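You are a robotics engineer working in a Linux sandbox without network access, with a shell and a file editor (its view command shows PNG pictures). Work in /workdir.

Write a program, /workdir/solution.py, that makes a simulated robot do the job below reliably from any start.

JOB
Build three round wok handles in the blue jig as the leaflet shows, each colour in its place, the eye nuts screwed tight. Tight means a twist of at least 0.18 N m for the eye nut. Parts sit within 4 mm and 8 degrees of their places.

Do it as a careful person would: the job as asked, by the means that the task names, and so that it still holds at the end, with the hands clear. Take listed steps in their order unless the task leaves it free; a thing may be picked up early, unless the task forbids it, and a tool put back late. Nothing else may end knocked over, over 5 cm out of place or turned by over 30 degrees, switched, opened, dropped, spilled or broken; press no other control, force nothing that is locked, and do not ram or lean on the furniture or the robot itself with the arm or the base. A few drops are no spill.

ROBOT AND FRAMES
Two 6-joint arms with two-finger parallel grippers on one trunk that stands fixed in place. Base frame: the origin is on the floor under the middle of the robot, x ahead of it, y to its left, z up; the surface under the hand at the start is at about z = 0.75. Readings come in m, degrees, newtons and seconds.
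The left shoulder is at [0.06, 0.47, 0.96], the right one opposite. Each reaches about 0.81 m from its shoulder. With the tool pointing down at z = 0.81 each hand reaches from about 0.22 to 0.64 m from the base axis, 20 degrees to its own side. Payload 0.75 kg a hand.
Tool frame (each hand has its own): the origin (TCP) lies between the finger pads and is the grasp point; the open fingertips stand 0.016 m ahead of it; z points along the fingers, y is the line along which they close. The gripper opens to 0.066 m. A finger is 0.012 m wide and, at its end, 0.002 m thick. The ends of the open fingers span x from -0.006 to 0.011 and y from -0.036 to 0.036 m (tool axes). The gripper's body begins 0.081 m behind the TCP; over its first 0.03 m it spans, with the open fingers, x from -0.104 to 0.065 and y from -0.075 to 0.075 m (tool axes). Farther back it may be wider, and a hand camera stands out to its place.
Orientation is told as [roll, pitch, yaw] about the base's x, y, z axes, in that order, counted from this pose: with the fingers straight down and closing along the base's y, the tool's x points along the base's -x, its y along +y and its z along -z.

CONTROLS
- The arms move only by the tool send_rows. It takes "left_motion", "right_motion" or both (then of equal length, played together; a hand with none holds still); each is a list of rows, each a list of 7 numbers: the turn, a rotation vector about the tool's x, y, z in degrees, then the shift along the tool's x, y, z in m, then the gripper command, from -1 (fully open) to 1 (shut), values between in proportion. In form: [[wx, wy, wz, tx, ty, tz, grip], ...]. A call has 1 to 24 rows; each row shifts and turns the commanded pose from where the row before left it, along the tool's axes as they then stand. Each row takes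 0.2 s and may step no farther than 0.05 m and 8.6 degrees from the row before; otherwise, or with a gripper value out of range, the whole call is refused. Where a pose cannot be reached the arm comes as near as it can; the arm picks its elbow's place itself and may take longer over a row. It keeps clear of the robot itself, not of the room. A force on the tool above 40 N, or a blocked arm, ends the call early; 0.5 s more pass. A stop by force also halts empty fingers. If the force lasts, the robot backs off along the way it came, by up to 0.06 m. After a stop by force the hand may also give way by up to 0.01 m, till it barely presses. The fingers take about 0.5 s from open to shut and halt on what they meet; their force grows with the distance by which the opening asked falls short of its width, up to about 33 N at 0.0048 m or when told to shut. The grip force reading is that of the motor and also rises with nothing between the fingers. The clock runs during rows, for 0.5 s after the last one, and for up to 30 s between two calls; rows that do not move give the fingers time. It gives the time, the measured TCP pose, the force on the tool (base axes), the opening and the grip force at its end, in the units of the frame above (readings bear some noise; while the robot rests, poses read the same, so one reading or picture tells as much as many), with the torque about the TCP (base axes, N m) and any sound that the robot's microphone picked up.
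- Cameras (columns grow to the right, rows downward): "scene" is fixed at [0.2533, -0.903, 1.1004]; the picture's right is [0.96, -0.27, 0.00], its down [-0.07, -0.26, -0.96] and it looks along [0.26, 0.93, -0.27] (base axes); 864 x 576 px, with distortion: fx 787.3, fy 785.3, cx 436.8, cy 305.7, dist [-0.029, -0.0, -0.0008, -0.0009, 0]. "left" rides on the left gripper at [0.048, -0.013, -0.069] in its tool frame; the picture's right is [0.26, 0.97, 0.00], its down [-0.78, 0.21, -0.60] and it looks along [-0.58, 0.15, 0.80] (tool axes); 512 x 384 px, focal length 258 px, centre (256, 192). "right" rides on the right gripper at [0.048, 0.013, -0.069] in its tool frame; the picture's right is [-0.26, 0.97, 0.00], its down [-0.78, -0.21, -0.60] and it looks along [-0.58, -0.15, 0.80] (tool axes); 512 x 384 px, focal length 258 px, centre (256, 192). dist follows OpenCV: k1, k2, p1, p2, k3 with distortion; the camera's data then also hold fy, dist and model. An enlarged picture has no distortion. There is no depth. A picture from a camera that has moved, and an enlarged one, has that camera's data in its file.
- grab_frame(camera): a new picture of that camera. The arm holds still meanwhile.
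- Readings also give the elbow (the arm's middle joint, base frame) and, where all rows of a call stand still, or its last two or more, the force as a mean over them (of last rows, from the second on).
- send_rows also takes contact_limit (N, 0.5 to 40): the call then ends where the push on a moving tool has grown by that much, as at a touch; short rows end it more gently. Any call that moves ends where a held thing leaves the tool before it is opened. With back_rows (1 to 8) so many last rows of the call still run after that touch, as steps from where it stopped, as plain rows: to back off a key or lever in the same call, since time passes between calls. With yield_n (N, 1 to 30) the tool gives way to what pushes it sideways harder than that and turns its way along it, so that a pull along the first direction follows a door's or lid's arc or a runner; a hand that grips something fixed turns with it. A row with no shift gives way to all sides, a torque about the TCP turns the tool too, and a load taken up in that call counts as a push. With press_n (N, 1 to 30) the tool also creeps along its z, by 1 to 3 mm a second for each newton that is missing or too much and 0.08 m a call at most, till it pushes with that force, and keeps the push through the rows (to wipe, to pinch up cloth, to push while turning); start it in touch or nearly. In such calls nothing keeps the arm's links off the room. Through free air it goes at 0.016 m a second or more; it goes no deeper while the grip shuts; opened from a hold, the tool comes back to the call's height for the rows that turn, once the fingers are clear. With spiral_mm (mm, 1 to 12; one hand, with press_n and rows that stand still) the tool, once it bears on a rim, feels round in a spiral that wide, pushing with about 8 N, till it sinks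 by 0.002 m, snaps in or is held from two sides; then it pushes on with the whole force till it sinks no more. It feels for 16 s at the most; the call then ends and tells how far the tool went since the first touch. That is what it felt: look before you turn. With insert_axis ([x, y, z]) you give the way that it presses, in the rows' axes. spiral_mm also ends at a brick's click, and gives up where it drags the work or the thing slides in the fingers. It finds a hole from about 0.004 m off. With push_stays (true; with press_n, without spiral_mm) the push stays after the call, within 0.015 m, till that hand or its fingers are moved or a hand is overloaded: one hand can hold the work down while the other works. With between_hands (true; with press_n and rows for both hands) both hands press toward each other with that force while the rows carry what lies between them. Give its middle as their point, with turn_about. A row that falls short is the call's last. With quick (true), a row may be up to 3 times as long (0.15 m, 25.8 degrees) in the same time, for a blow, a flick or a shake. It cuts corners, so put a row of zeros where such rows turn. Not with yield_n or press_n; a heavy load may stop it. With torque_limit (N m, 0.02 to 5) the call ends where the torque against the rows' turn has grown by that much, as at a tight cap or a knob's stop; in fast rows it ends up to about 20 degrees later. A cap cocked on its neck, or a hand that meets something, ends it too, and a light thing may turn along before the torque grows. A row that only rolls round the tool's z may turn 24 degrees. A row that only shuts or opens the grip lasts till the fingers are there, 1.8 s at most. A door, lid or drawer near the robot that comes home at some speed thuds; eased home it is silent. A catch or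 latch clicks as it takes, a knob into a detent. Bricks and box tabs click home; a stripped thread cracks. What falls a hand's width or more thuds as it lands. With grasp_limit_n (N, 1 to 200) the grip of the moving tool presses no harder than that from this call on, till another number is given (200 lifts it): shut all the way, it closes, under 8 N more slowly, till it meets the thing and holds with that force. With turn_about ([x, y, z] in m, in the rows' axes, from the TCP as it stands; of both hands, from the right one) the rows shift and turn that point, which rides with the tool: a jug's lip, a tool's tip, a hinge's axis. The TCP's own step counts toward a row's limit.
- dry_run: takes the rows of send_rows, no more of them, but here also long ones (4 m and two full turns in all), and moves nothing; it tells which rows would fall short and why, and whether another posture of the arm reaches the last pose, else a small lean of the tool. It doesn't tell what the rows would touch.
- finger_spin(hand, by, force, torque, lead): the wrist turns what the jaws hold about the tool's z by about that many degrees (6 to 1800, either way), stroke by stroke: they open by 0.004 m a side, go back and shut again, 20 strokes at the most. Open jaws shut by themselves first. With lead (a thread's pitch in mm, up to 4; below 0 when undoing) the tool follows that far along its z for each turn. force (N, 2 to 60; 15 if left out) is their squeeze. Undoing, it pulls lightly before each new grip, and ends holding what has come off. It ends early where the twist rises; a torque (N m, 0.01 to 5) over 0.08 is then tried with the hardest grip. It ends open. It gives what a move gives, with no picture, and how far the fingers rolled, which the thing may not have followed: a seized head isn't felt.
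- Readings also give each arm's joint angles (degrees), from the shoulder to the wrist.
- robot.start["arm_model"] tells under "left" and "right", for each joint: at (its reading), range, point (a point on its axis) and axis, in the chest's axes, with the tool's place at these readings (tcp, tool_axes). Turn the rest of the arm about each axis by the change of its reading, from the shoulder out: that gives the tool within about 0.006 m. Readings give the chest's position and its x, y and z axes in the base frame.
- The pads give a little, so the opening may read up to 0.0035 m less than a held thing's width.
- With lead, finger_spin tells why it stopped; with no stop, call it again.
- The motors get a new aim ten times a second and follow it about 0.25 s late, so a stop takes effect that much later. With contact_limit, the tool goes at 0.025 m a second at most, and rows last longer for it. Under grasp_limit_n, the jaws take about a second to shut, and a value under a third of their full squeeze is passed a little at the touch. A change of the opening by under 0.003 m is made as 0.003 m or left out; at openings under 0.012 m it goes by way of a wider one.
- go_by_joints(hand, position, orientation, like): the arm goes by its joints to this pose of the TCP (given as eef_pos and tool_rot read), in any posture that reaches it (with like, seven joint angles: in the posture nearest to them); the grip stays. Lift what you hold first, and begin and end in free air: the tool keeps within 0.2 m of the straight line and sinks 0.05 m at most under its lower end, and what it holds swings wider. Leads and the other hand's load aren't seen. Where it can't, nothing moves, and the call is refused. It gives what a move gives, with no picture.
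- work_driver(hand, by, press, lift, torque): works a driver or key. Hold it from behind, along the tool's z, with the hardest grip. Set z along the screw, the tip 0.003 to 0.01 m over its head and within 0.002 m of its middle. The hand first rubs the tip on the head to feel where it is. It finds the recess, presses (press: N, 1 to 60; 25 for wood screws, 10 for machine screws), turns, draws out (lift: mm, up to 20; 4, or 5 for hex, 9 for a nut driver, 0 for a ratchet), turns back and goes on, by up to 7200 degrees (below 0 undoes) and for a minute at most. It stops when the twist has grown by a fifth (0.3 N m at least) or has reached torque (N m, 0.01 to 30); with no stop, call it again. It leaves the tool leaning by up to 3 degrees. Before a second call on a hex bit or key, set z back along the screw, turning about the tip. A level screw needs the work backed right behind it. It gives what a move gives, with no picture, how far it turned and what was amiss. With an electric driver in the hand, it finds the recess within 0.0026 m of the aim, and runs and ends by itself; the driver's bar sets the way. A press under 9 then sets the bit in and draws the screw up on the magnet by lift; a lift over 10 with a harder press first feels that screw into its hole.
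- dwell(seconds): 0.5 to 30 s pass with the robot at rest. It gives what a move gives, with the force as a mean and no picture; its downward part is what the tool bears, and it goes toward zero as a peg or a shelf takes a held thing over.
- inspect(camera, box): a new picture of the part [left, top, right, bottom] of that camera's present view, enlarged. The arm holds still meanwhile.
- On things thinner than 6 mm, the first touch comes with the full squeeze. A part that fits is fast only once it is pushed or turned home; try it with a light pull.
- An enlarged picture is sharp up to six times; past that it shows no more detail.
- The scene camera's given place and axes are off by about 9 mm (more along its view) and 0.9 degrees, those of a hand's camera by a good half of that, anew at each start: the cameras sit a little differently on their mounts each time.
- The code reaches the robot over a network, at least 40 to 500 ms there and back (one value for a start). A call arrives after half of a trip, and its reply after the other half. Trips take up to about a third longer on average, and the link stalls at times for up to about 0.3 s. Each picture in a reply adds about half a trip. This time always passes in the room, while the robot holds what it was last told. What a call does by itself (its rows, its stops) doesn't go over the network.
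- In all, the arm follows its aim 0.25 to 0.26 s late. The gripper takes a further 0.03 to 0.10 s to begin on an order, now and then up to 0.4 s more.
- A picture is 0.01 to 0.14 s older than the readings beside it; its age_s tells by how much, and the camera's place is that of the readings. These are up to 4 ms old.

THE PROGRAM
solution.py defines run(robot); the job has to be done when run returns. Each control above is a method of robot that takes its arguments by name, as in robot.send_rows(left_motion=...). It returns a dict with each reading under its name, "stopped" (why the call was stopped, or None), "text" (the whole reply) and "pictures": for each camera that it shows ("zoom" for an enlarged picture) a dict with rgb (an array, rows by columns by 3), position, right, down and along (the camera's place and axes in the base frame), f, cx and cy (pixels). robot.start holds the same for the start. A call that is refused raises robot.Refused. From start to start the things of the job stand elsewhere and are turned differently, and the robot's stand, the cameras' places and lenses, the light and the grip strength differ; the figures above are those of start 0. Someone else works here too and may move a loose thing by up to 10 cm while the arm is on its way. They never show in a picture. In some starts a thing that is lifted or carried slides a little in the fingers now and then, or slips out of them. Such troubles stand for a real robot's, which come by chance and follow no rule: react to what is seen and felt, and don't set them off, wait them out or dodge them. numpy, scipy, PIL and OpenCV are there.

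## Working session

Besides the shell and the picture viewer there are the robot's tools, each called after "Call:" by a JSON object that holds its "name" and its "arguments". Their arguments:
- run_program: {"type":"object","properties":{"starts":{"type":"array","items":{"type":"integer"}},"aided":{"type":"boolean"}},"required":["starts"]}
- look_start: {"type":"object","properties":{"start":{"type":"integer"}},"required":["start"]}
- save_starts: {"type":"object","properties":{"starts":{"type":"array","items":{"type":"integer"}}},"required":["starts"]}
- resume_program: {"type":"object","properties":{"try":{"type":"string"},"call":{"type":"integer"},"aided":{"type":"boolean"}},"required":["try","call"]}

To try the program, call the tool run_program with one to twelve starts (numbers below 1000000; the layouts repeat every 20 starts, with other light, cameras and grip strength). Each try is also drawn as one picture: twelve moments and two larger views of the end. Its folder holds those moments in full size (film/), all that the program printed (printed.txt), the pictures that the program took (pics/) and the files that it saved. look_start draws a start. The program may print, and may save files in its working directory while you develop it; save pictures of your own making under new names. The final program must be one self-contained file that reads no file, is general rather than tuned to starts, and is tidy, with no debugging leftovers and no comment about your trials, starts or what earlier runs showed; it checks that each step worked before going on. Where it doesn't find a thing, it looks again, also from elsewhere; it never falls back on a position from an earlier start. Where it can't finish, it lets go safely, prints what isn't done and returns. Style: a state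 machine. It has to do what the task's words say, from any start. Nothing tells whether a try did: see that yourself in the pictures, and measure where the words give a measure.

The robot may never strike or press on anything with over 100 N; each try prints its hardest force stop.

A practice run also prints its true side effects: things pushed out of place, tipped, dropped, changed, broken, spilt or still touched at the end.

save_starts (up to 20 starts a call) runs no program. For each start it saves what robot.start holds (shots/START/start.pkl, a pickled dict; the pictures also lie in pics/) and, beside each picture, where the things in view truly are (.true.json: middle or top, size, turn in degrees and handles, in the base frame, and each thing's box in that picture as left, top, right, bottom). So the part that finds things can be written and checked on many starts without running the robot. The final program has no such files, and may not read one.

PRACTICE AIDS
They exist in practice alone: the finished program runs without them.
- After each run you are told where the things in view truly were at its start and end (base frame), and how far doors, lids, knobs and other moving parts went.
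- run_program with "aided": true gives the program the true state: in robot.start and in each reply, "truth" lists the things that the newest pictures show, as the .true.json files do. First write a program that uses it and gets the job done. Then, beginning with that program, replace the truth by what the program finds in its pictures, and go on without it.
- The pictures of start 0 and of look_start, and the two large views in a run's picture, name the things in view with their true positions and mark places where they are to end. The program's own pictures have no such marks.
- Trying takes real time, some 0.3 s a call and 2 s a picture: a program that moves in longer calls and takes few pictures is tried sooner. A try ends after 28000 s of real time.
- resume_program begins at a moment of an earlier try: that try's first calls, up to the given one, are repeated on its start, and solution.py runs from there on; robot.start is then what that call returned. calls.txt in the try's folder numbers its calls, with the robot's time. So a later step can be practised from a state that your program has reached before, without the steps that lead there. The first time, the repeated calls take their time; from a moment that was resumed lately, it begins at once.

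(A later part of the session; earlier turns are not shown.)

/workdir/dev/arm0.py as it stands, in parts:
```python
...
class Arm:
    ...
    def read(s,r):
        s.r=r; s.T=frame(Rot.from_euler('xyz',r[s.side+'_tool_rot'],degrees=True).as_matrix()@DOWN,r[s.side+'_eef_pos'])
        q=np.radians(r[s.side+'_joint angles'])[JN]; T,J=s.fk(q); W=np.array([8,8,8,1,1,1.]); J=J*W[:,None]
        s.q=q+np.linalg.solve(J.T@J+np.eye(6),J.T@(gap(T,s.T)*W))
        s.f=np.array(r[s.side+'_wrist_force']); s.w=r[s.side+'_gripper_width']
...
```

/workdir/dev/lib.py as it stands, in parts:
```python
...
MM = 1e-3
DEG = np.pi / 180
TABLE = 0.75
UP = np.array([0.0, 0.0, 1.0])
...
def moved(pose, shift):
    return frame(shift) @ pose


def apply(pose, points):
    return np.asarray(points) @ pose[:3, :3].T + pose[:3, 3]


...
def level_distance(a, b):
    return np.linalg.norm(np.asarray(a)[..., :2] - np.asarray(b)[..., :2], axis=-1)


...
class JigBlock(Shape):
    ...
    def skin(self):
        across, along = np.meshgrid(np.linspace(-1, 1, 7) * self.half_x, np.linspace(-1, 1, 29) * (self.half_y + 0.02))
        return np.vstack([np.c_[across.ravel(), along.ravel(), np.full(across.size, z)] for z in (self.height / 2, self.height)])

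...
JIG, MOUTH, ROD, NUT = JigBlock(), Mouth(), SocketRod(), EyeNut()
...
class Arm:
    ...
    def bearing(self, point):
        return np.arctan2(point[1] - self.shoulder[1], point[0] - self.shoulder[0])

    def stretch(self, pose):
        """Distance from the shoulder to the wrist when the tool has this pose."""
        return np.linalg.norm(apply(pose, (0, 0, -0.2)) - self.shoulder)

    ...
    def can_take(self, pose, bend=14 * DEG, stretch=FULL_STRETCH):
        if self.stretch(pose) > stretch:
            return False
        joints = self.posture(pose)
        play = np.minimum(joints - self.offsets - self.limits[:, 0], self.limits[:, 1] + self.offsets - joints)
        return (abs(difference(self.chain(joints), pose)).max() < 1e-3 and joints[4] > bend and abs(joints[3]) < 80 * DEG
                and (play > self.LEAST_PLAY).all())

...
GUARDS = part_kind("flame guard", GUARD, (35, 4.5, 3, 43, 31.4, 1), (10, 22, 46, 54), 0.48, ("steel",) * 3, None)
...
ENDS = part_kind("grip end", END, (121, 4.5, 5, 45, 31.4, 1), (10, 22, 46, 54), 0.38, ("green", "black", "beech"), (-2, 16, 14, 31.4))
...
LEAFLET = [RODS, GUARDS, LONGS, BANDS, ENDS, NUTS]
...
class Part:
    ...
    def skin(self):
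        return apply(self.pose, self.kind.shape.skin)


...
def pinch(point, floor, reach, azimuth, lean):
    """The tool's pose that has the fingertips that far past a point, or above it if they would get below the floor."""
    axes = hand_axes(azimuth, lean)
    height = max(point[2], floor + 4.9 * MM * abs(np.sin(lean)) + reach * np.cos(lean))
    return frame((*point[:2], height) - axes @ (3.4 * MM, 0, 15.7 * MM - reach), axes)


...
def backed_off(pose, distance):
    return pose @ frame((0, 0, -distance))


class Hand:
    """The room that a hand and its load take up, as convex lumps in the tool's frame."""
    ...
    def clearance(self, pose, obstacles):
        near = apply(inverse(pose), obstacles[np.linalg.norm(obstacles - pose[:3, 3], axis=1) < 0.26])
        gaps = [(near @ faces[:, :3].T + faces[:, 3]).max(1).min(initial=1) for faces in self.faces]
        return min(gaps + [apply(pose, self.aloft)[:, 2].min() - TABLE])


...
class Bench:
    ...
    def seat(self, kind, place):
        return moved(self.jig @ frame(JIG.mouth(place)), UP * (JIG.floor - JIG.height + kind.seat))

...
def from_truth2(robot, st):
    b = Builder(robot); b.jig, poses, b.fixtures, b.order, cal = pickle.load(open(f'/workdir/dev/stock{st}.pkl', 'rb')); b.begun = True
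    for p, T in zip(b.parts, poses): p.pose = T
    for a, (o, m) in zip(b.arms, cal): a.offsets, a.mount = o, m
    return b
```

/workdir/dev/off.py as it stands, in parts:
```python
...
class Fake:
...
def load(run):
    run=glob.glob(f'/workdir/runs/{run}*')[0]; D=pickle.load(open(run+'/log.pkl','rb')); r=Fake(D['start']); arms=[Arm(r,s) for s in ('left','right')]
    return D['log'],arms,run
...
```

View /workdir/runs/027_start70/film.png

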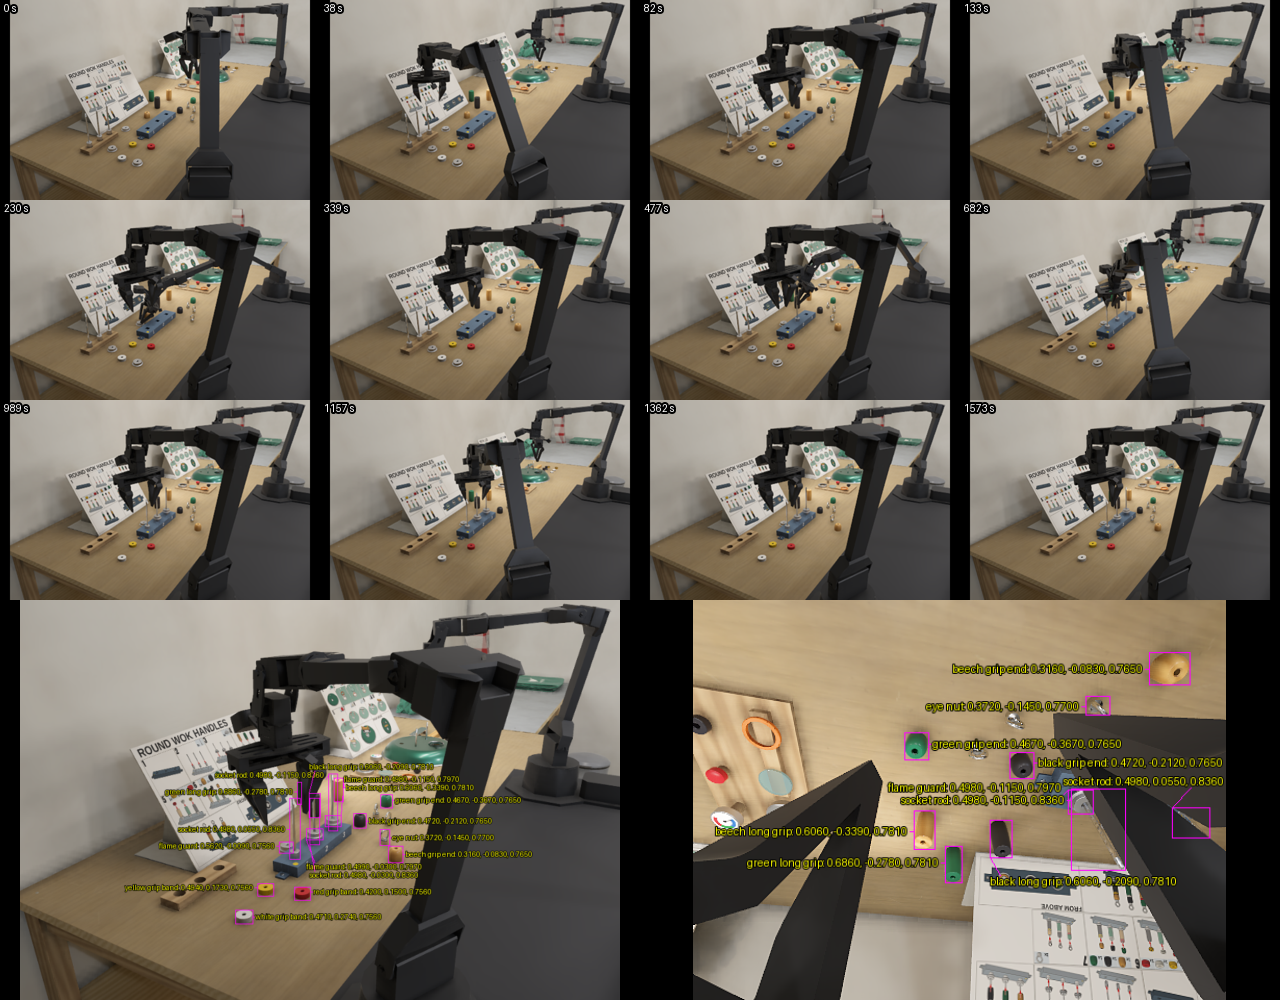

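```bash
cd /workdir && cat > dev/t46.py <<'E'
from off import *
# all moves of loose parts / troubles over aided runs
for d in sorted(glob.glob('/workdir/runs/02[3-7]*')):
    try: L=open(d+'/out.txt').read().split('\n')
    except: continue
    last=None; seen=set()
    for i,l in enumerate(L):
        if '] approach' in l: last=l
        if 'TROUBLE' in l and 'reach' not in l:
            nxt=next((m for m in L[i:i+8] if 'truth' in m),'')
            print(d[-11:], l[:70], '|', last.split('cost')[1][:26] if last else '', '|', nxt.split('truth')[-1][:45])
E
cd dev; python3 t46.py
```

```text
024_start14 [127] TROUBLE approach the steel socket rod is not where it was |  0.0 [ 0.5  -0.03  0.76] t |  [([0.498, -0.03, 0.836], -90.0, 0, [0.756, 0
024_start14 [181] TROUBLE take_stock not in sight: steel socket rod |  0.0 [ 0.5  -0.03  0.76] t | 
024_start14 [219] TROUBLE take_stock not in sight: steel socket rod |  0.0 [ 0.5  -0.03  0.76] t | 
024_start14 [257] TROUBLE take_stock not in sight: steel socket rod |  0.0 [ 0.5  -0.03  0.76] t | 
024_start14 [295] TROUBLE take_stock not in sight: steel socket rod |  0.0 [ 0.5  -0.03  0.76] t | 
024_start14 [333] TROUBLE take_stock not in sight: steel socket rod |  0.0 [ 0.5  -0.03  0.76] t | 
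024_start14 [371] TROUBLE take_stock not in sight: steel socket rod |  0.0 [ 0.5  -0.03  0.76] t | 
024_start15 [319] TROUBLE carry the black long grip is not in the fingers |  0.0 [ 0.31 -0.08  0.75] t |  [([0.254, -0.155, 0.765], -149.0, 90, [0.743
024_start15 [372] TROUBLE take_stock not in sight: black long grip |  0.0 [ 0.31 -0.08  0.75] t | 
024_start15 [410] TROUBLE take_stock not in sight: black long grip |  0.0 [ 0.31 -0.08  0.75] t | 
024_start15 [448] TROUBLE take_stock not in sight: black long grip |  0.0 [ 0.31 -0.08  0.75] t | 
024_start15 [486] TROUBLE take_stock not in sight: black long grip |  0.0 [ 0.31 -0.08  0.75] t | 
024_start15 [524] TROUBLE take_stock not in sight: black long grip |  0.0 [ 0.31 -0.08  0.75] t | 
024_start15 [562] TROUBLE take_stock not in sight: black long grip |  0.0 [ 0.31 -0.08  0.75] t | 
024_start16 [410] TROUBLE approach the yellow grip band is not where it was |  8.9 [0.5  0.15 0.75] t 90 |  [([0.572, 0.135, 0.756], -80.0, 0, [0.75, 0.
024_start16 [789] TROUBLE screw the eye nut does not get tight |  3.1 [ 0.38 -0.37  0.75] t | 
024_start16 [795] TROUBLE screw the eye nut does not get tight |  3.1 [ 0.38 -0.37  0.75] t | 
024_start16 [801] TROUBLE screw the eye nut does not get tight |  3.1 [ 0.38 -0.37  0.75] t | 
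024_start16 [808] TROUBLE screw the eye nut does not get tight |  3.1 [ 0.38 -0.37  0.75] t | 
024_start16 [814] TROUBLE screw the eye nut does not get tight |  3.1 [ 0.38 -0.37  0.75] t | 
024_start16 [820] TROUBLE screw the eye nut does not get tight |  3.1 [ 0.38 -0.37  0.75] t | 
024_start17 [459] TROUBLE approach the red grip band is not where it was |  0.1 [0.44 0.14 0.75] t 10 |  [([0.427, 0.084, 0.756], -69.0, 0, [0.75, 0.
024_start17 [833] TROUBLE approach the chrome eye nut is not where it was |  2.6 [ 0.3  -0.02  0.75] t |  [([0.498, -0.03, 0.927], -153.0, 0, [0.907, 
024_start17 [852] TROUBLE approach the chrome eye nut is not where it was |  2.3 [ 0.31 -0.    0.75] t |  [([0.498, -0.03, 0.927], -153.0, 0, [0.907, 
024_start17 [870] TROUBLE approach the chrome eye nut is not where it was |  2.7 [ 0.31 -0.    0.75] t |  [([0.498, -0.03, 0.927], -153.0, 0, [0.907, 
024_start17 [888] TROUBLE approach the chrome eye nut is not where it was |  2.3 [ 0.32 -0.    0.75] t |  [([0.498, -0.03, 0.927], -153.0, 0, [0.907, 
024_start17 [906] TROUBLE approach the chrome eye nut is not where it was |  2.3 [ 0.32 -0.    0.75] t |  [([0.498, -0.03, 0.927], -153.0, 0, [0.907, 
024_start17 [924] TROUBLE approach the chrome eye nut is not where it was |  2.7 [0.32 0.   0.75] t 20 | 
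024_start18 [648] TROUBLE post_watcher the chrome eye nut does not go on |  2.5 [ 0.41 -0.31  0.75] t | 
024_start18 [660] TROUBLE approach the chrome eye nut is not where it was |  0.9 [ 0.41 -0.24  0.75] t |  [([0.389, -0.099, 0.77], -52.0, 0, [0.75, 0.
024_start18 [709] TROUBLE take_stock not in sight: chrome eye nut |  0.9 [ 0.41 -0.24  0.75] t | 
024_start18 [747] TROUBLE take_stock not in sight: chrome eye nut |  0.9 [ 0.41 -0.24  0.75] t | 
024_start18 [785] TROUBLE take_stock not in sight: chrome eye nut |  0.9 [ 0.41 -0.24  0.75] t | 
024_start18 [826] TROUBLE approach the chrome eye nut is not where it was |  1.4 [ 0.4  -0.23  0.75] t |  [([0.389, -0.099, 0.77], -52.0, 0, [0.75, 0.
024_start18 [875] TROUBLE take_stock not in sight: chrome eye nut |  1.4 [ 0.4  -0.23  0.75] t | 
024_start19 [228] TROUBLE approach the steel flame guard is not where it was |  8.1 [0.55 0.23 0.75] t 51 |  [([0.562, 0.254, 0.756], -87.0, 0, [0.75, 0.
024_start19 [268] TROUBLE grasp the steel flame guard is not in the fingers |  0.1 [0.31 0.   0.75] t 64 |  [([0.313, 0.002, 0.756], -118.0, 0, [0.75, 0
024_start19 [1010] TROUBLE screw the eye nut does not get tight |  2.8 [ 0.39 -0.09  0.75] t | 
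024_start19 [1016] TROUBLE screw the eye nut does not get tight |  2.8 [ 0.39 -0.09  0.75] t | 
024_start19 [1022] TROUBLE screw the eye nut does not get tight |  2.8 [ 0.39 -0.09  0.75] t | 
024_start19 [1028] TROUBLE screw the eye nut does not get tight |  2.8 [ 0.39 -0.09  0.75] t | 
024_start19 [1034] TROUBLE screw the eye nut does not get tight |  2.8 [ 0.39 -0.09  0.75] t | 
024_start21 [282] TROUBLE grasp the steel flame guard is not in the fingers |  8.1 [0.52 0.33 0.75] t 61 |  [([0.522, 0.325, 0.756], -88.0, 0, [0.75, 0.
024_start21 [342] TROUBLE approach the steel flame guard is not where it was |  3.8 [0.53 0.23 0.75] t 83 |  [([0.483, 0.155, 0.756], -107.0, 0, [0.75, 0
024_start21 [970] TROUBLE screw the eye nut does not get tight |  6.2 [ 0.41 -0.21  0.75] t | 
024_start21 [976] TROUBLE screw the eye nut does not get tight |  6.2 [ 0.41 -0.21  0.75] t | 
024_start21 [982] TROUBLE screw the eye nut does not get tight |  6.2 [ 0.41 -0.21  0.75] t | 
024_start21 [988] TROUBLE screw the eye nut does not get tight |  6.2 [ 0.41 -0.21  0.75] t | 
024_start21 [994] TROUBLE screw the eye nut does not get tight |  6.2 [ 0.41 -0.21  0.75] t | 
024_start22 [328] TROUBLE post_watcher the black long grip does not go on |  0.1 [ 0.64 -0.2   0.75] t | 
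024_start22 [882] TROUBLE screw the eye nut does not get tight |  6.5 [ 0.37 -0.18  0.75] t | 
024_start22 [888] TROUBLE screw the eye nut does not get tight |  6.5 [ 0.37 -0.18  0.75] t | 
024_start22 [894] TROUBLE screw the eye nut does not get tight |  6.5 [ 0.37 -0.18  0.75] t | 
024_start22 [900] TROUBLE screw the eye nut does not get tight |  6.5 [ 0.37 -0.18  0.75] t | 
024_start22 [906] TROUBLE screw the eye nut does not get tight |  6.5 [ 0.37 -0.18  0.75] t | 
024_start22 [912] TROUBLE screw the eye nut does not get tight |  6.5 [ 0.37 -0.18  0.75] t | 
024_start25 [749] TROUBLE screw the eye nut does not get tight |  0.9 [ 0.38 -0.15  0.75] t | 
024_start25 [755] TROUBLE screw the eye nut does not get tight |  0.9 [ 0.38 -0.15  0.75] t | 
024_start25 [761] TROUBLE screw the eye nut does not get tight |  0.9 [ 0.38 -0.15  0.75] t | 
024_start25 [767] TROUBLE screw the eye nut does not get tight |  0.9 [ 0.38 -0.15  0.75] t | 
024_start25 [773] TROUBLE screw the eye nut does not get tight |  0.9 [ 0.38 -0.15  0.75] t | 
024_start25 [779] TROUBLE screw the eye nut does not get tight |  0.9 [ 0.38 -0.15  0.75] t | 
024_start25 [785] TROUBLE screw the eye nut does not get tight |  0.9 [ 0.38 -0.15  0.75] t | 
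024_start28 [888] TROUBLE screw the eye nut does not get tight |  7.2 [ 0.42 -0.23  0.75] t | 
024_start28 [894] TROUBLE screw the eye nut does not get tight |  7.2 [ 0.42 -0.23  0.75] t | 
024_start28 [900] TROUBLE screw the eye nut does not get tight |  7.2 [ 0.42 -0.23  0.75] t | 
024_start28 [906] TROUBLE screw the eye nut does not get tight |  7.2 [ 0.42 -0.23  0.75] t | 
024_start28 [912] TROUBLE screw the eye nut does not get tight |  7.2 [ 0.42 -0.23  0.75] t | 
024_start28 [918] TROUBLE screw the eye nut does not get tight |  7.2 [ 0.42 -0.23  0.75] t | 
024_start28 [924] TROUBLE screw the eye nut does not get tight |  7.2 [ 0.42 -0.23  0.75] t | 
025_start22 [848] TROUBLE approach the chrome eye nut is not where it was |  2.7 [ 0.3  -0.02  0.75] t |  [([0.498, -0.03, 0.927], -159.0, 0, [0.907, 
025_start22 [867] TROUBLE approach the chrome eye nut is not where it was |  2.8 [0.32 0.01 0.75] t 17 |  [([0.498, -0.03, 0.927], -159.0, 0, [0.907, 
025_start22 [885] TROUBLE approach the chrome eye nut is not where it was |  2.8 [0.32 0.   0.75] t 18 |  [([0.498, -0.03, 0.927], -159.0, 0, [0.907, 
025_start22 [904] TROUBLE approach the chrome eye nut is not where it was |  3.7 [ 0.32 -0.01  0.75] t |  [([0.498, -0.03, 0.927], -159.0, 0, [0.907, 
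025_start22 [922] TROUBLE approach the chrome eye nut is not where it was |  2.8 [0.32 0.   0.75] t 19 |  [([0.498, -0.03, 0.927], -159.0, 0, [0.907, 
025_start22 [941] TROUBLE approach the chrome eye nut is not where it was |  3.8 [ 0.32 -0.01  0.75] t | 
026_start40 [284] TROUBLE grasp the steel flame guard is not in the fingers |  5.0 [0.52 0.33 0.75] t 63 |  [([0.521, 0.33, 0.756], -114.0, 0, [0.75, 0.
026_start40 [305] TROUBLE grasp the steel flame guard is not in the fingers |  5.0 [0.52 0.33 0.75] t 69 |  [([0.52, 0.331, 0.756], -114.0, 0, [0.75, 0.
026_start40 [325] TROUBLE grasp the steel flame guard is not in the fingers |  5.0 [0.52 0.33 0.75] t 73 |  [([0.519, 0.331, 0.756], -116.0, 0, [0.75, 0
026_start40 [345] TROUBLE grasp the steel flame guard is not in the fingers |  5.0 [0.52 0.33 0.75] t 78 |  [([0.518, 0.332, 0.756], -116.0, 0, [0.75, 0
026_start40 [366] TROUBLE grasp the steel flame guard is not in the fingers |  5.0 [0.52 0.33 0.75] t 82 |  [([0.518, 0.333, 0.756], -116.0, 0, [0.75, 0
026_start40 [442] TROUBLE approach there is no free way for the right hand |  1.3 [ 0.57 -0.41  0.75] t | 
026_start40 [443] TROUBLE recover there is no free way for the right hand |  1.3 [ 0.57 -0.41  0.75] t | 
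026_start40 [444] TROUBLE recover there is no free way for the right hand |  1.3 [ 0.57 -0.41  0.75] t | 
026_start40 [444] TROUBLE recover there is no free way for the right hand |  1.3 [ 0.57 -0.41  0.75] t | 
026_start40 [444] TROUBLE recover there is no free way for the right hand |  1.3 [ 0.57 -0.41  0.75] t | 
026_start40 [444] TROUBLE recover there is no free way for the right hand |  1.3 [ 0.57 -0.41  0.75] t | 
026_start40 [444] TROUBLE recover there is no free way for the right hand |  1.3 [ 0.57 -0.41  0.75] t | 
026_start40 [444] TROUBLE recover there is no free way for the right hand |  1.3 [ 0.57 -0.41  0.75] t | 
026_start40 [444] TROUBLE recover there is no free way for the right hand |  1.3 [ 0.57 -0.41  0.75] t | 
026_start40 [444] TROUBLE recover there is no free way for the right hand |  1.3 [ 0.57 -0.41  0.75] t | 
026_start40 [444] TROUBLE recover there is no free way for the right hand |  1.3 [ 0.57 -0.41  0.75] t | 
026_start43 [160] TROUBLE approach the steel socket rod is not where it was |  0.4 [0.38 0.5  0.75] t 34 |  [([0.623, 0.225, 0.834], -90.0, 0, [0.754, 0
026_start43 [269] TROUBLE grasp the steel flame guard is not in the fingers |  4.7 [0.54 0.22 0.75] t 62 |  [([0.536, 0.217, 0.756], -92.0, 0, [0.75, 0.
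026_start43 [292] TROUBLE grasp the steel flame guard is not in the fingers |  4.7 [0.54 0.22 0.75] t 67 |  [([0.537, 0.218, 0.756], -94.0, 0, [0.75, 0.
026_start43 [313] TROUBLE grasp the steel flame guard is not in the fingers |  4.7 [0.54 0.22 0.75] t 72 |  [([0.538, 0.219, 0.756], -94.0, 0, [0.75, 0.
026_start43 [335] TROUBLE grasp the steel flame guard is not in the fingers |  4.7 [0.54 0.22 0.75] t 77 |  [([0.539, 0.22, 0.756], -93.0, 0, [0.75, 0.7
026_start43 [355] TROUBLE grasp the steel flame guard is not in the fingers |  4.7 [0.54 0.22 0.75] t 82 |  [([0.54, 0.22, 0.756], -94.0, 0, [0.75, 0.76
026_start43 [375] TROUBLE grasp the steel flame guard is not in the fingers |  4.7 [0.54 0.22 0.75] t 87 |  [([0.542, 0.219, 0.756], -94.0, 0, [0.75, 0.
026_start43 [397] TROUBLE grasp the steel flame guard is not in the fingers |  4.5 [0.54 0.22 0.75] t 91 |  [([0.543, 0.219, 0.756], -94.0, 0, [0.75, 0.
026_start43 [420] TROUBLE grasp the steel flame guard is not in the fingers |  4.5 [0.55 0.22 0.75] t 97 |  [([0.543, 0.219, 0.756], -94.0, 0, [0.75, 0.
026_start44 [372] TROUBLE grasp the black long grip has slid in the fingers |  0.4 [ 0.63 -0.18  0.75] t | 
026_start44 [835] TROUBLE approach the chrome eye nut is not where it was |  5.7 [0.38 0.46 0.75] t 18 |  [([0.48, -0.238, 0.77], -104.0, 0, [0.75, 0.
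026_start45 [166] TROUBLE approach the steel socket rod is not where it was |  0.3 [0.39 0.42 0.75] t 39 |  [([0.623, 0.225, 0.834], -90.0, 0, [0.754, 0
026_start47 [775] TROUBLE approach the chrome eye nut is not where it was |  5.4 [0.38 0.46 0.75] t 17 |  [([0.498, -0.03, 0.927], -153.0, 0, [0.907, 
026_start48 [277] TROUBLE grasp the steel flame guard is not in the fingers |  5.4 [0.55 0.32 0.75] t 72 |  [([0.533, 0.319, 0.756], -63.0, 0, [0.75, 0.
026_start48 [299] TROUBLE grasp the steel flame guard is not in the fingers |  5.4 [0.55 0.32 0.75] t 78 |  [([0.535, 0.32, 0.756], -62.0, 0, [0.75, 0.7
026_start48 [417] TROUBLE grasp the beech long grip is not in the fingers |  9.7 [ 0.75 -0.24  0.75] t |  [([0.736, -0.236, 0.781], -95.0, 0, [0.75, 0
026_start48 [875] TROUBLE grasp the chrome eye nut is not in the fingers |  3.1 [ 0.31 -0.    0.75] t |  [([0.498, -0.115, 0.927], -158.0, 0, [0.907,
026_start49 [442] TROUBLE approach the red grip band is not where it was |  0.1 [0.38 0.05 0.75] t 11 |  [([0.35, 0.098, 0.756], -121.0, 0, [0.75, 0.
026_start50 [97] TROUBLE approach the beech grip end is not where it was |  2.7 [ 0.58 -0.08  0.75] t |  [([0.636, 0.003, 0.765], -98.0, 0, [0.75, 0.
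026_start51 [224] TROUBLE approach the steel socket rod is not where it was |  0.4 [0.37 0.49 0.75] t 49 |  [([0.623, 0.165, 0.834], -90.0, 0, [0.754, 0
027_start54 [387] TROUBLE approach the yellow grip band is not where it was |  0.0 [0.31 0.   0.75] t 85 |  [([0.342, -0.066, 0.756], -154.0, 0, [0.75, 
027_start55 [430] TROUBLE grasp the red grip band is not in the fingers |  0.2 [0.43 0.17 0.75] t 94 |  [([0.436, 0.113, 0.756], -93.0, 0, [0.75, 0.
027_start57 [322] TROUBLE grasp the steel flame guard is not in the fingers |  0.3 [0.53 0.33 0.75] t 79 |  [([0.588, 0.375, 0.756], -94.0, 0, [0.75, 0.
027_start70 [79] TROUBLE approach the steel flame guard is not where it was |  4.9 [0.6  0.07 0.75] t 14 |  [([0.578, -0.003, 0.756], -108.0, 0, [0.75, 
027_start70 [106] TROUBLE carry the steel flame guard is not in the fingers |  13.2 [ 0.58 -0.01  0.75]  |  [([0.562, -0.009, 0.756], -91.0, 0, [0.75, 0
```

```bash
cd /workdir && cat > dev/t47.py <<'E'
from off import *
lib.say=lambda *a:None
b=from_truth2(Fake(pickle.load(open('/workdir/shots/10/start.pkl','rb'))),10)
def pick(kind,spot,obst,tips,reach,opening,step,leans,mingap=3*MM):
    for arm in b.arms:
        if level_distance(arm.shoulder,spot)>.79: continue
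        hand=Hand(arm,opening)
        for lean in leans:
            for sw in np.arange(-105,106,step)*DEG:
                g=pinch(spot,TABLE+tips,reach,arm.bearing(spot)+sw,lean)
                if arm.stretch(g)>arm.FULL_STRETCH: continue
                P=[g,backed_off(g,.025),moved(g,UP*.04)]
                if all(hand.clearance(p,obst)>mingap for p in P) and arm.can_take(g) and arm.can_take(P[2]): return arm.side[0]
    return '.'
def amap(kind,stage,**kw):
    steps=[k for k in LEAFLET if k.seat<kind.seat] if stage else []
    obst=np.vstack([apply(b.jig,JIG.skin())]+[apply(b.seat(k,p),k.shape.skin) for k in steps for p in range(3)])
    a=dict(tips=kind.tips,reach=kind.reach,opening=kind.opening,step=15,leans=np.arange(kind.leans[0],kind.leans[3]+1e-6,4*DEG)); a.update(kw); out=[]
    for x in np.arange(.68,.409,-.01):
        row=''
        for y in np.arange(.15,-.211,-.02):
            if abs(x-.498)<.032+kind.shape.radius and abs(y+.03)<.125+kind.shape.radius: row+='#'
            else: row+=pick(kind,np.array([x,y,TABLE]),obst,**a)
        out.append(row)
    return out
def showmaps(ms):
    for i,x in enumerate(np.arange(.68,.409,-.01)): print('%.2f'%x,*[m[i] for m in ms],sep='  ')
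if __name__=='__main__':
    kind={'g':GUARDS,'e':ENDS}[sys.argv[1]]; hi={'g':7*MM,'e':14*MM}[sys.argv[1]]
    tight=dict(tips=hi,opening=38*MM,step=7.5,mingap=1*MM,leans=np.arange(10,70,4)*DEG)
    showmaps([amap(kind,0),amap(kind,0,**tight),amap(kind,1),amap(kind,1,**tight)])
E
cd dev; time (python3 t47.py g > /tmp/a.txt 2>&1 &  python3 t47.py e > /tmp/b.txt 2>&1; wait); cat /tmp/a.txt; echo; cat /tmp/b.txt
```

```text
0.68  llll........rrrrrrr  lllll......rrrrrrrr  llll........rrrrrrr  lllll......rrrrrrrr
0.67  lllll......rrrrrrrr  lllll......rrrrrrrr  lllll......rrrrrrrr  lllll......rrrrrrrr
0.66  llllll....rrrrrrrrr  llllll....rrrrrrrrr  llllll....rrrrrrrrr  llllll....rrrrrrrrr
0.65  lllllll..rrrrrrrrrr  lllllll..rrrrrrrrrr  lllllll...rrrrrrrrr  lllllll..rrrrrrrrrr
0.64  lllllll..rrrrrrrrrr  lllllll..rrrrrrrrrr  lllllll..rrrrrrrrrr  lllllll..rrrrrrrrrr
0.63  llllllllrrrrrrrrrrr  llllllllrrrrrrrrrrr  llllllllrrrrrrrrrrr  llllllllrrrrrrrrrrr
0.62  llllllllrrrrrrrrrrr  llllllllrrrrrrrrrrr  lllllll.rrrrrrrrrrr  llllllllrrrrrrrrrrr
0.61  lllllll.rrrrrrrrrrr  llllllllrrrrrrrrrrr  lllllll..rrrrrrrrrr  llllllllrrrrrrrrrrr
0.60  llllllllrrrrrrrrrrr  lllllllllrrrrrrrrrr  llllllllrrrrrrrrrrr  llllllllrrrrrrrrrrr
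0.59  lllllllllrrrrrrrrrr  lllllllllrrrrrrrrrr  lllllll..rrrrrrrrrr  lllllll.rrrrrrrrrrr
0.58  lllllllllrrrrrrrrrr  llllllllllrrrrrrrrr  llllll....rrrrrrrrr  lllllll.rrrrrrrrrrr
0.57  lllllllllrrrrrrrrrr  llllllllllrrrrrrrrr  llllll....r.rrrrrrr  lllllll..rrrrrrrrrr
0.56  lllllll..rrrrrrrrrr  lllllllllrrrrrrrrrr  llll.........rrrrrr  llllll....rrrrrrrrr
0.55  ll###############rr  ll###############rr  ll###############rr  ll###############rr
0.54  ll###############rr  ll###############rr  ll###############rr  ll###############rr
0.53  ll###############rr  ll###############rr  ll###############rr  ll###############rr
0.52  ll###############rr  ll###############rr  ll###############rr  ll###############rr
0.51  ll###############rr  ll###############rr  ll###############rr  ll###############rr
0.50  ll###############rr  ll###############rr  ll###############rr  ll###############rr
0.49  ll###############rr  ll###############rr  ll###############rr  ll###############rr
0.48  ll###############rr  ll###############rr  ll###############rr  ll###############rr
0.47  ll###############rr  ll###############rr  ll###############rr  ll###############rr
0.46  ll###############rr  ll###############rr  ll###############rr  ll###############rr
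0.45  ll###############rr  ll###############rr  ll###############rr  ll###############rr
0.44  lllllllllllllllrrrr  llllllllllllllllrrr  lllllllllllllllrrrr  llllllllllllllllrrr
0.43  llllllllllllllllrrr  llllllllllllllllrrr  llllllllllllllllrrr  llllllllllllllllrrr
0.42  lllllllllllllllllrr  lllllllllllllllllrr  lllllllllllllllllrr  lllllllllllllllllrr
0.41  lllllllllllllllllrr  lllllllllllllllllrr  lllllllllllllllllrr  lllllllllllllllllrr

0.68  llll........rrrrrrr  lllll......rrrrrrrr  llll........rrrrrrr  lllll......rrrrrrrr
0.67  lllll......rrrrrrrr  llllll....rrrrrrrrr  lllll......rrrrrrrr  llllll....rrrrrrrrr
0.66  llllll....rrrrrrrrr  llllll....rrrrrrrrr  llllll.....rrrrrrrr  llllll....rrrrrrrrr
0.65  llllll....rrrrrrrrr  lllllll..rrrrrrrrrr  llllll....rrrrrrrrr  lllllll..rrrrrrrrrr
0.64  lllllll..rrrrrrrrrr  llllllllrrrrrrrrrrr  lllllll..rrrrrrrrrr  lllllll..rrrrrrrrrr
0.63  lllllll..rrrrrrrrrr  llllllllrrrrrrrrrrr  lllllll..rrrrrrrrrr  llllllll.rrrrrrrrrr
0.62  llllllllrrrrrrrrrrr  llllllllrrrrrrrrrrr  llllll....rrrrrrrrr  lllllll.rrrrrrrrrrr
0.61  lllllll.rrrrrrrrrrr  lllllllllrrrrrrrrrr  lllllll...rrrrrrrrr  lllllll.rrrrrrrrrrr
0.60  llllllllrrrrrrrrrrr  lllllllllrrrrrrrrrr  llllll.....rrrrrrrr  lllllll.rrrrrrrrrrr
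0.59  llllllllrrrrrrrrrrr  llllllllllrrrrrrrrr  llllll......rrrrrrr  lllllll...rrrrrrrrr
0.58  lllllllllrrrrrrrrrr  llllllllllrrrrrrrrr  llllll......rrrrrrr  lllllll....rrrrrrrr
0.57  llllllllrrrrrrrrrrr  llllllllllrrrrrrrrr  lllll........rrrrrr  lllllll.....rrrrrrr
0.56  lllllll.rrrrrrrrrrr  lllllllllllrrrrrrrr  lll...........rrrrr  llllll......rrrrrrr
0.55  llllll....rrrrrrrrr  llllllllllrrrrrrrrr  ll..............rrr  lll..........rrrrrr
0.54  ll###############rr  ll###############rr  ll###############rr  ll###############rr
0.53  ll###############rr  ll###############rr  ll###############rr  ll###############rr
0.52  ll###############rr  ll###############rr  ll###############rr  ll###############rr
0.51  ll###############rr  ll###############rr  ll###############rr  ll###############rr
0.50  ll###############rr  ll###############rr  ll###############rr  ll###############rr
0.49  ll###############rr  ll###############rr  ll###############rr  ll###############rr
0.48  ll###############rr  ll###############rr  ll###############rr  ll###############rr
0.47  ll###############rr  ll###############rr  ll###############rr  ll###############rr
0.46  ll###############rr  ll###############rr  ll###############rr  ll###############rr
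0.45  llllllllllllrr..rrr  lllllllllllllllrrrr  llllllllllllrr..rrr  lllllllllllllllrrrr
0.44  lllllllllllllllrrrr  llllllllllllllllrrr  lllllllllllllllrrrr  llllllllllllllllrrr
0.43  llllllllllllllllrrr  lllllllllllllllllrr  llllllllllllllllrrr  lllllllllllllllllrr
0.42  lllllllllllllllllrr  lllllllllllllllllrr  lllllllllllllllllrr  lllllllllllllllllrr
0.41  lllllllllllllllllrr  lllllllllllllllllrr  lllllllllllllllllrr  lllllllllllllllllrr
real	0m34.309s
user	0m54.203s
sys	0m0.108s
```

```bash
cd /workdir && cat > dev/t48.py <<'E'
from t47 import *
kind={'g':GUARDS,'e':ENDS}[sys.argv[1]]; hi={'g':7*MM,'e':14*MM}[sys.argv[1]]
tight=dict(tips=hi,opening=38*MM,step=7.5,mingap=1*MM,leans=np.arange(10,70,4)*DEG)
def cnt(**kw): return [sum(r.count('.') for r in amap(kind,s,**kw)[4:]) for s in (0,1)]
print('none',cnt(),'all',cnt(**tight))
for k in tight: print('without',k,cnt(**{a:v for a,v in tight.items() if a!=k}),flush=True)
E
cd dev; time (python3 t48.py g > /tmp/a.txt 2>&1 &  python3 t48.py e > /tmp/b.txt 2>&1; wait); cat /tmp/a.txt; echo; cat /tmp/b.txt
```

```text
none [5, 25] all [2, 10]
without tips [2, 10]
without opening [2, 12]
without step [2, 14]
without mingap [2, 16]
without leans [2, 10]

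none [12, 63] all [0, 34]
without tips [4, 41]
without opening [0, 36]
without step [2, 39]
without mingap [0, 41]
without leans [0, 34]
real	2m12.020s
user	3m29.070s
sys	0m0.195s
```

```bash
cd /workdir && grep -H 'STOP\|HEARD' runs/02[2-7]*/out.txt | grep -v 'torque\|twist' | cut -c1-200 | awk -F'[][]' '{k=$3; gsub(/[0-9.]+/,"N",k); c[k]++; if(c[k]<=6) print}' | head -40; cat > dev/t49.py <<'E'
from off import *
for run,n in (('027_start70',106),('024_start15',319)):
    log,arms,d=load(run)
    for l in log:
        if l['kind']=='call' and n-3<=l['n']<=n: 
            s='left' if 'left_motion' in l['kw'] else 'right'
            print(l['n'],l['name'],l['r']['clock'],l['r'][s+'_eef_pos'],l['r'][s+'_gripper_width'],l['r']['stopped'],len(l['kw'].get(s+'_motion',[])))
E
cd dev; python3 t49.py
```

```text
runs/022_start0/out.txt:[1161] STOP send_rows stopped in row 4 (right hand): the force on the tool passed its limit at 40 N (the readings are from after the stop); the commanded pose is now the measur
runs/022_start0/out.txt:[1165] STOP send_rows stopped in row 4 (right hand): the force on the tool passed its limit at 41 N (the readings are from after the stop); the commanded pose is now the measur
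runs/022_start0/out.txt:[1166] STOP send_rows stopped in row 4 (right hand): the force on the tool passed its limit at 40 N (the readings are from after the stop); the commanded pose is now the measur
runs/022_start0/out.txt:[1167] STOP send_rows stopped in row 5 (right hand): the force on the tool passed its limit at 40 N (the readings are from after the stop); the commanded pose is now the measur
runs/022_start0/out.txt:[1169] STOP send_rows stopped in row 3 (right hand): the force on the tool passed its limit at 40 N (the readings are from after the stop); the commanded pose is now the measur
runs/022_start0/out.txt:[1170] STOP send_rows stopped in row 5 (right hand): the force on the tool passed its limit at 40 N (the readings are from after the stop); the commanded pose is now the measur
runs/022_start9/out.txt:[439] HEARD : thud
runs/024_start15/out.txt:[319] STOP send_rows stopped in row 9 (right hand): the held thing left the tool; the commanded pose is now the measured one
runs/024_start15/out.txt:[319] HEARD : thud
runs/024_start16/out.txt:[762] STOP send_rows stopped in row 2 (right hand): the held thing left the tool; the commanded pose is now the measured one
runs/024_start16/out.txt:[774] STOP send_rows stopped in row 1 (right hand): the held thing left the tool; the commanded pose is now the measured one
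runs/024_start17/out.txt:[792] STOP send_rows stopped in row 3 (right hand): the held thing left the tool; the commanded pose is now the measured one
runs/024_start19/out.txt:[268] STOP send_rows stopped in row 6 (right hand): the held thing left the tool; the commanded pose is now the measured one
runs/024_start19/out.txt:[832] STOP send_rows stopped in row 2 (left hand): the held thing left the tool; the commanded pose is now the measured one
runs/024_start19/out.txt:[889] STOP send_rows stopped in row 3 (left hand): the held thing left the tool; the commanded pose is now the measured one
runs/024_start21/out.txt:[282] STOP send_rows stopped in row 5 (left hand): the held thing left the tool; the commanded pose is now the measured one
runs/024_start21/out.txt:[790] STOP send_rows stopped in row 4 (right hand): the held thing left the tool; the commanded pose is now the measured one
runs/026_start48/out.txt:[875] STOP send_rows stopped in row 8 (left hand): the held thing left the tool; the commanded pose is now the measured one
runs/026_start48/out.txt:[984] STOP send_rows stopped in row 8 (left hand): the held thing left the tool; the commanded pose is now the measured one
runs/027_start56/out.txt:[869] STOP send_rows stopped in row 3 (left hand): the held thing left the tool; the commanded pose is now the measured one
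103 send_rows 234.8 [0.5731, 0.0029, 0.7767] 0.0297 None 3
104 send_rows 237.0 [0.5725, 0.0027, 0.8094] 0.0297 None 8Traceback (most recent call last):
  File "/workdir/dev/t49.py", line 7, in <module>
    print(l['n'],l['name'],l['r']['clock'],l['r'][s+'_eef_pos'],l['r'][s+'_gripper_width'],l['r']['stopped'],len(l['kw'].get(s+'_motion',[])))
                           ~~~~~~^^^^^^^^^
KeyError: 'clock'
```

```bash
cd /workdir && cat > dev/t49.py <<'E'
from off import *
for run,n in (('027_start70',106),('024_start15',319),('026_start48',875),('026_start48',984),('027_start56',869),('024_start19',268),('024_start21',282),('027_start55',430),('027_start57',322)):
    log,arms,d=load(run); print(run)
    for l in log:
        if l['kind']=='call' and n-2<=l['n']<=n and 'clock' in l['r']: 
            s='left' if 'left_motion' in l['kw'] else 'right'
            print(' ',l['n'],l['r']['clock'],l['r'][s+'_eef_pos'],l['r'][s+'_gripper_width'],l['r'][s+'_grasp_force'],(l['r']['stopped'] or '')[:18],len(l['kw'].get(s+'_motion',[])))
E
cd dev; python3 t49.py; cd ..; grep -n -B6 -A12 'STOP.*left the tool' runs/027_start56/out.txt | cut -c1-150;  grep -n -B4 -A8 'TROUBLE' runs/027_start55/out.txt runs/027_start57/out.txt | cut -c24-190
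```

```text
027_start70
  104 237.0 [0.5725, 0.0027, 0.8094] 0.0297 33.6  8
  106 239.5 [0.5566, -0.0081, 0.8548] 0.0 24.7 stopped in row 6 ( 23
024_start15
  317 732.8 [0.3048, -0.0814, 0.8302] 0.03 21.9  8
  319 736.1 [0.4078, -0.1668, 0.961] 0.0 17.0 stopped in row 9 ( 19
026_start48
  873 2124.4 [0.2966, 0.0079, 0.7801] 0.0301 0.0  5
  874 2126.1 [0.2966, 0.0077, 0.7803] 0.0038 26.3  3
  875 2128.8 [0.2963, 0.009, 0.8163] 0.0 20.3 stopped in row 8 ( 8
026_start48
  983 2374.8 [0.5042, 0.0606, 0.9405] 0.0059 2.5  2
  984 2377.7 [0.5017, 0.0588, 0.9399] 0.0049 0.1 stopped in row 8 ( 9
027_start56
  868 2000.4 [0.4943, 0.0581, 0.9472] 0.0056 4.3  2
  869 2002.1 [0.4943, 0.0573, 0.9475] 0.0056 17.4 stopped in row 3 ( 9
024_start19
  266 684.4 [0.3153, 0.0026, 0.7744] 0.0429 0.2  5
  267 685.8 [0.316, 0.0043, 0.7752] 0.0293 32.9  3
  268 688.0 [0.3144, 0.0026, 0.8065] 0.0 26.3 stopped in row 6 ( 8
024_start21
  280 662.0 [0.5218, 0.3273, 0.7738] 0.0432 0.0  5
  281 663.4 [0.5219, 0.3274, 0.7739] 0.0297 20.9  3
  282 665.5 [0.52, 0.3272, 0.807] 0.0 17.1 stopped in row 5 ( 8
027_start55
  428 965.5 [0.4134, 0.1735, 0.7756] 0.0436 0.0  5
  429 967.2 [0.4158, 0.1697, 0.7676] 0.0436 0.0  5
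  430 968.7 [0.4159, 0.1693, 0.7679] 0.0 19.6  3
027_start57
  320 815.7 [0.5206, 0.3245, 0.7822] 0.0428 0.1  5
  321 817.6 [0.5258, 0.3244, 0.7745] 0.0428 0.0  5
  322 819.3 [0.526, 0.3239, 0.7747] 0.0 21.1  3
337-[721]   stroke 9 179 0.15 0.0038 [ 0.51 -1.61 -1.02]
338-[724]   wound back: lag -2 phase -4 0.60 [ 0.13 -0.16 -1.65]
339-[726]   stroke 10 179 0.12 0.0053 [ 0.35 -0.53  0.9 ]
340-[729]   wound back: lag 0 phase -6 0.63 [-0.14 -0.52 -1.51]
341-[731]   stroke 11 179 0.16 0.0063 [-0.04  0.2   0.98]
342-[735]   wound back: lag 1 phase -6 0.55 [ 0.02  0.05 -2.09]
343:[736] STOP send_rows stopped in row 2 (right hand): the held thing left the tool; the commanded pose is now the measured one
344-[737]   stroke 12 179 0.03 0.0046 [ 2.02 -1.38  1.2 ]
345-[740]   wound back: lag -40 phase 31 0.68 [ 0.57  0.03 -2.53]
346-[740] face_ring
347-[740]   face: lean 32 askew -5 stretch 0.552
348-[743] tighten
349-[744]     step 21 0.13 0.0024 [-0.84  0.92 -1.41]
350-[745]     step 18 0.45 0.0024 [-0.59  0.46 -1.55]
351-[745] leave_nut
352-[748] verify_nut
353-[750]   on tip: aside 0.1 sunk 9.4 0.53 0.89
354-[750] approach right chrome eye nut to None lean 28 az -59 cost 18.2 [ 0.43 -0.13  0.75] t 1750.7
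355-[755]   standing [1.13 1.58 0.   0.37] 0.50 [([0.43, -0.136, 0.77], -83.0, 0, [0.75, 0.79])]
--
390-[853]   stroke 9 179 0.14 0.0049 [-0.73 -0.34  1.81]
391-[856]   wound back: lag 1 phase -7 0.60 [ 0.96 -0.51 -0.3 ]
392-[858]   stroke 10 179 -0.01 0.0053 [-0.77 -0.35  1.97]
393-[862]   wound back: lag 1 phase -6 0.62 [ 1.14 -0.59 -0.25]
394-[864]   stroke 11 179 0.05 0.0059 [-1.06 -0.08 -0.54]
395-[867]   wound back: lag 6 phase -11 0.64 [ 0.58 -0.44 -0.71]
396:[869] STOP send_rows stopped in row 3 (left hand): the held thing left the tool; the commanded pose is now the measured one
397-[869]   stroke 12 52 0.42 0.0056 [-0.59 -0.43  1.34]
398-[872]   wound back: lag 3 phase 38 0.59 [ 1.85 -0.77 -1.16]
399-[872] face_ring
400-[872]   face: lean 28 askew -6 stretch 0.552
401-[874] tighten
402-[875]     step -74 0.32 0.0024 [ 0.58  0.81 -0.8 ]
403-[876]     step -76 0.66 0.0028 [ 0.92  0.95 -0.89]
404-[876] leave_nut
405-[879] verify_nut
406-[881]   on tip: aside 0.6 sunk 9.9 0.59 0.79
407-[881] clear_hands
408-[883] report
t-191-[422]   verify [-0.6  -1.09  1.34] 0.86 [([0.498, -0.029, 0.871], -32.0, 0, [0.865, 0.877])]
t-192-[422] approach left red grip band to 0 lean 26 az -55 cost 0.2 [0.43 0.17 0.75] t 949.7
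t-193-[426]   standing [-1.94 -0.74 -0.88  0.  ] 0.84 [([0.419, 0.168, 0.756], -80.0, 0, [0.75, 0.762])]
t-194-[430]   grip off [ 0.17 -0.44  0.8 ] 0.0
t:195:[430] TROUBLE grasp the red grip band is not in the fingers
t-196-[430] recover
t-197-[432] search_nearby
t-198-[444]   found red grip band [443.86 110.48 756.  ]  0 0.68
t-199-[444]   truth [([0.436, 0.113, 0.756], -93.0, 0, [0.75, 0.762])]
t-200-[444] approach left red grip band to 0 lean 26 az -43 cost 0.1 [0.44 0.11 0.75] t 1003.6
t-201-[447]   standing [-0.53 -0.42 -0.82 -0.  ] 0.85 [([0.436, 0.113, 0.756], -93.0, 0, [0.75, 0.762])]
t-202-[451]   grip off [-0.25 -0.32  0.69] 0.0306
t-203-[453]   in hand [-0.75  0.08 -0.04] [-0.09 -0.74  0.03] 0.89 0.0306 [([0.435, 0.113, 0.791], -93.0, 0, [0.785, 0.797])]

t-144-[314]   verify [ 0.08  0.71 -0.84] 0.74 [([0.498, -0.03, 0.797], -128.0, 0, [0.791, 0.803])]
t-145-[314] approach left steel flame guard to 0 lean 26 az -2 cost 0.3 [0.53 0.33 0.75] t 796.4
t-146-[318]   standing [-0.24  0.29  0.87 -0.  ] 0.75 [([0.53, 0.329, 0.756], -94.0, 0, [0.75, 0.762])]
t-147-[322]   grip off [0.33 0.31 1.14] 0.0
t:148:[322] TROUBLE grasp the steel flame guard is not in the fingers
t-149-[322] recover
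t-150-[324] search_nearby
t-151-[334]   found steel flame guard [587.46 372.26 756.  ]  -0 0.71
t-152-[334]   truth [([0.588, 0.375, 0.756], -94.0, 0, [0.75, 0.762])]
t-153-[334] approach left steel flame guard to 0 lean 26 az -11 cost 0.2 [0.59 0.37 0.75] t 853.9
t-154-[337]   standing [-0.01  0.4   0.79 -0.  ] 0.70 [([0.588, 0.375, 0.756], -94.0, 0, [0.75, 0.762])]
t-155-[341]   grip off [ 0.75 -0.2   0.62] 0.0303
t-156-[343]   in hand [-0.88  0.04 -0.38] [-0.11 -0.52  0.05] 0.75 0.0303 [([0.586, 0.375, 0.791], -94.0, 1, [0.784, 0.797])]
```

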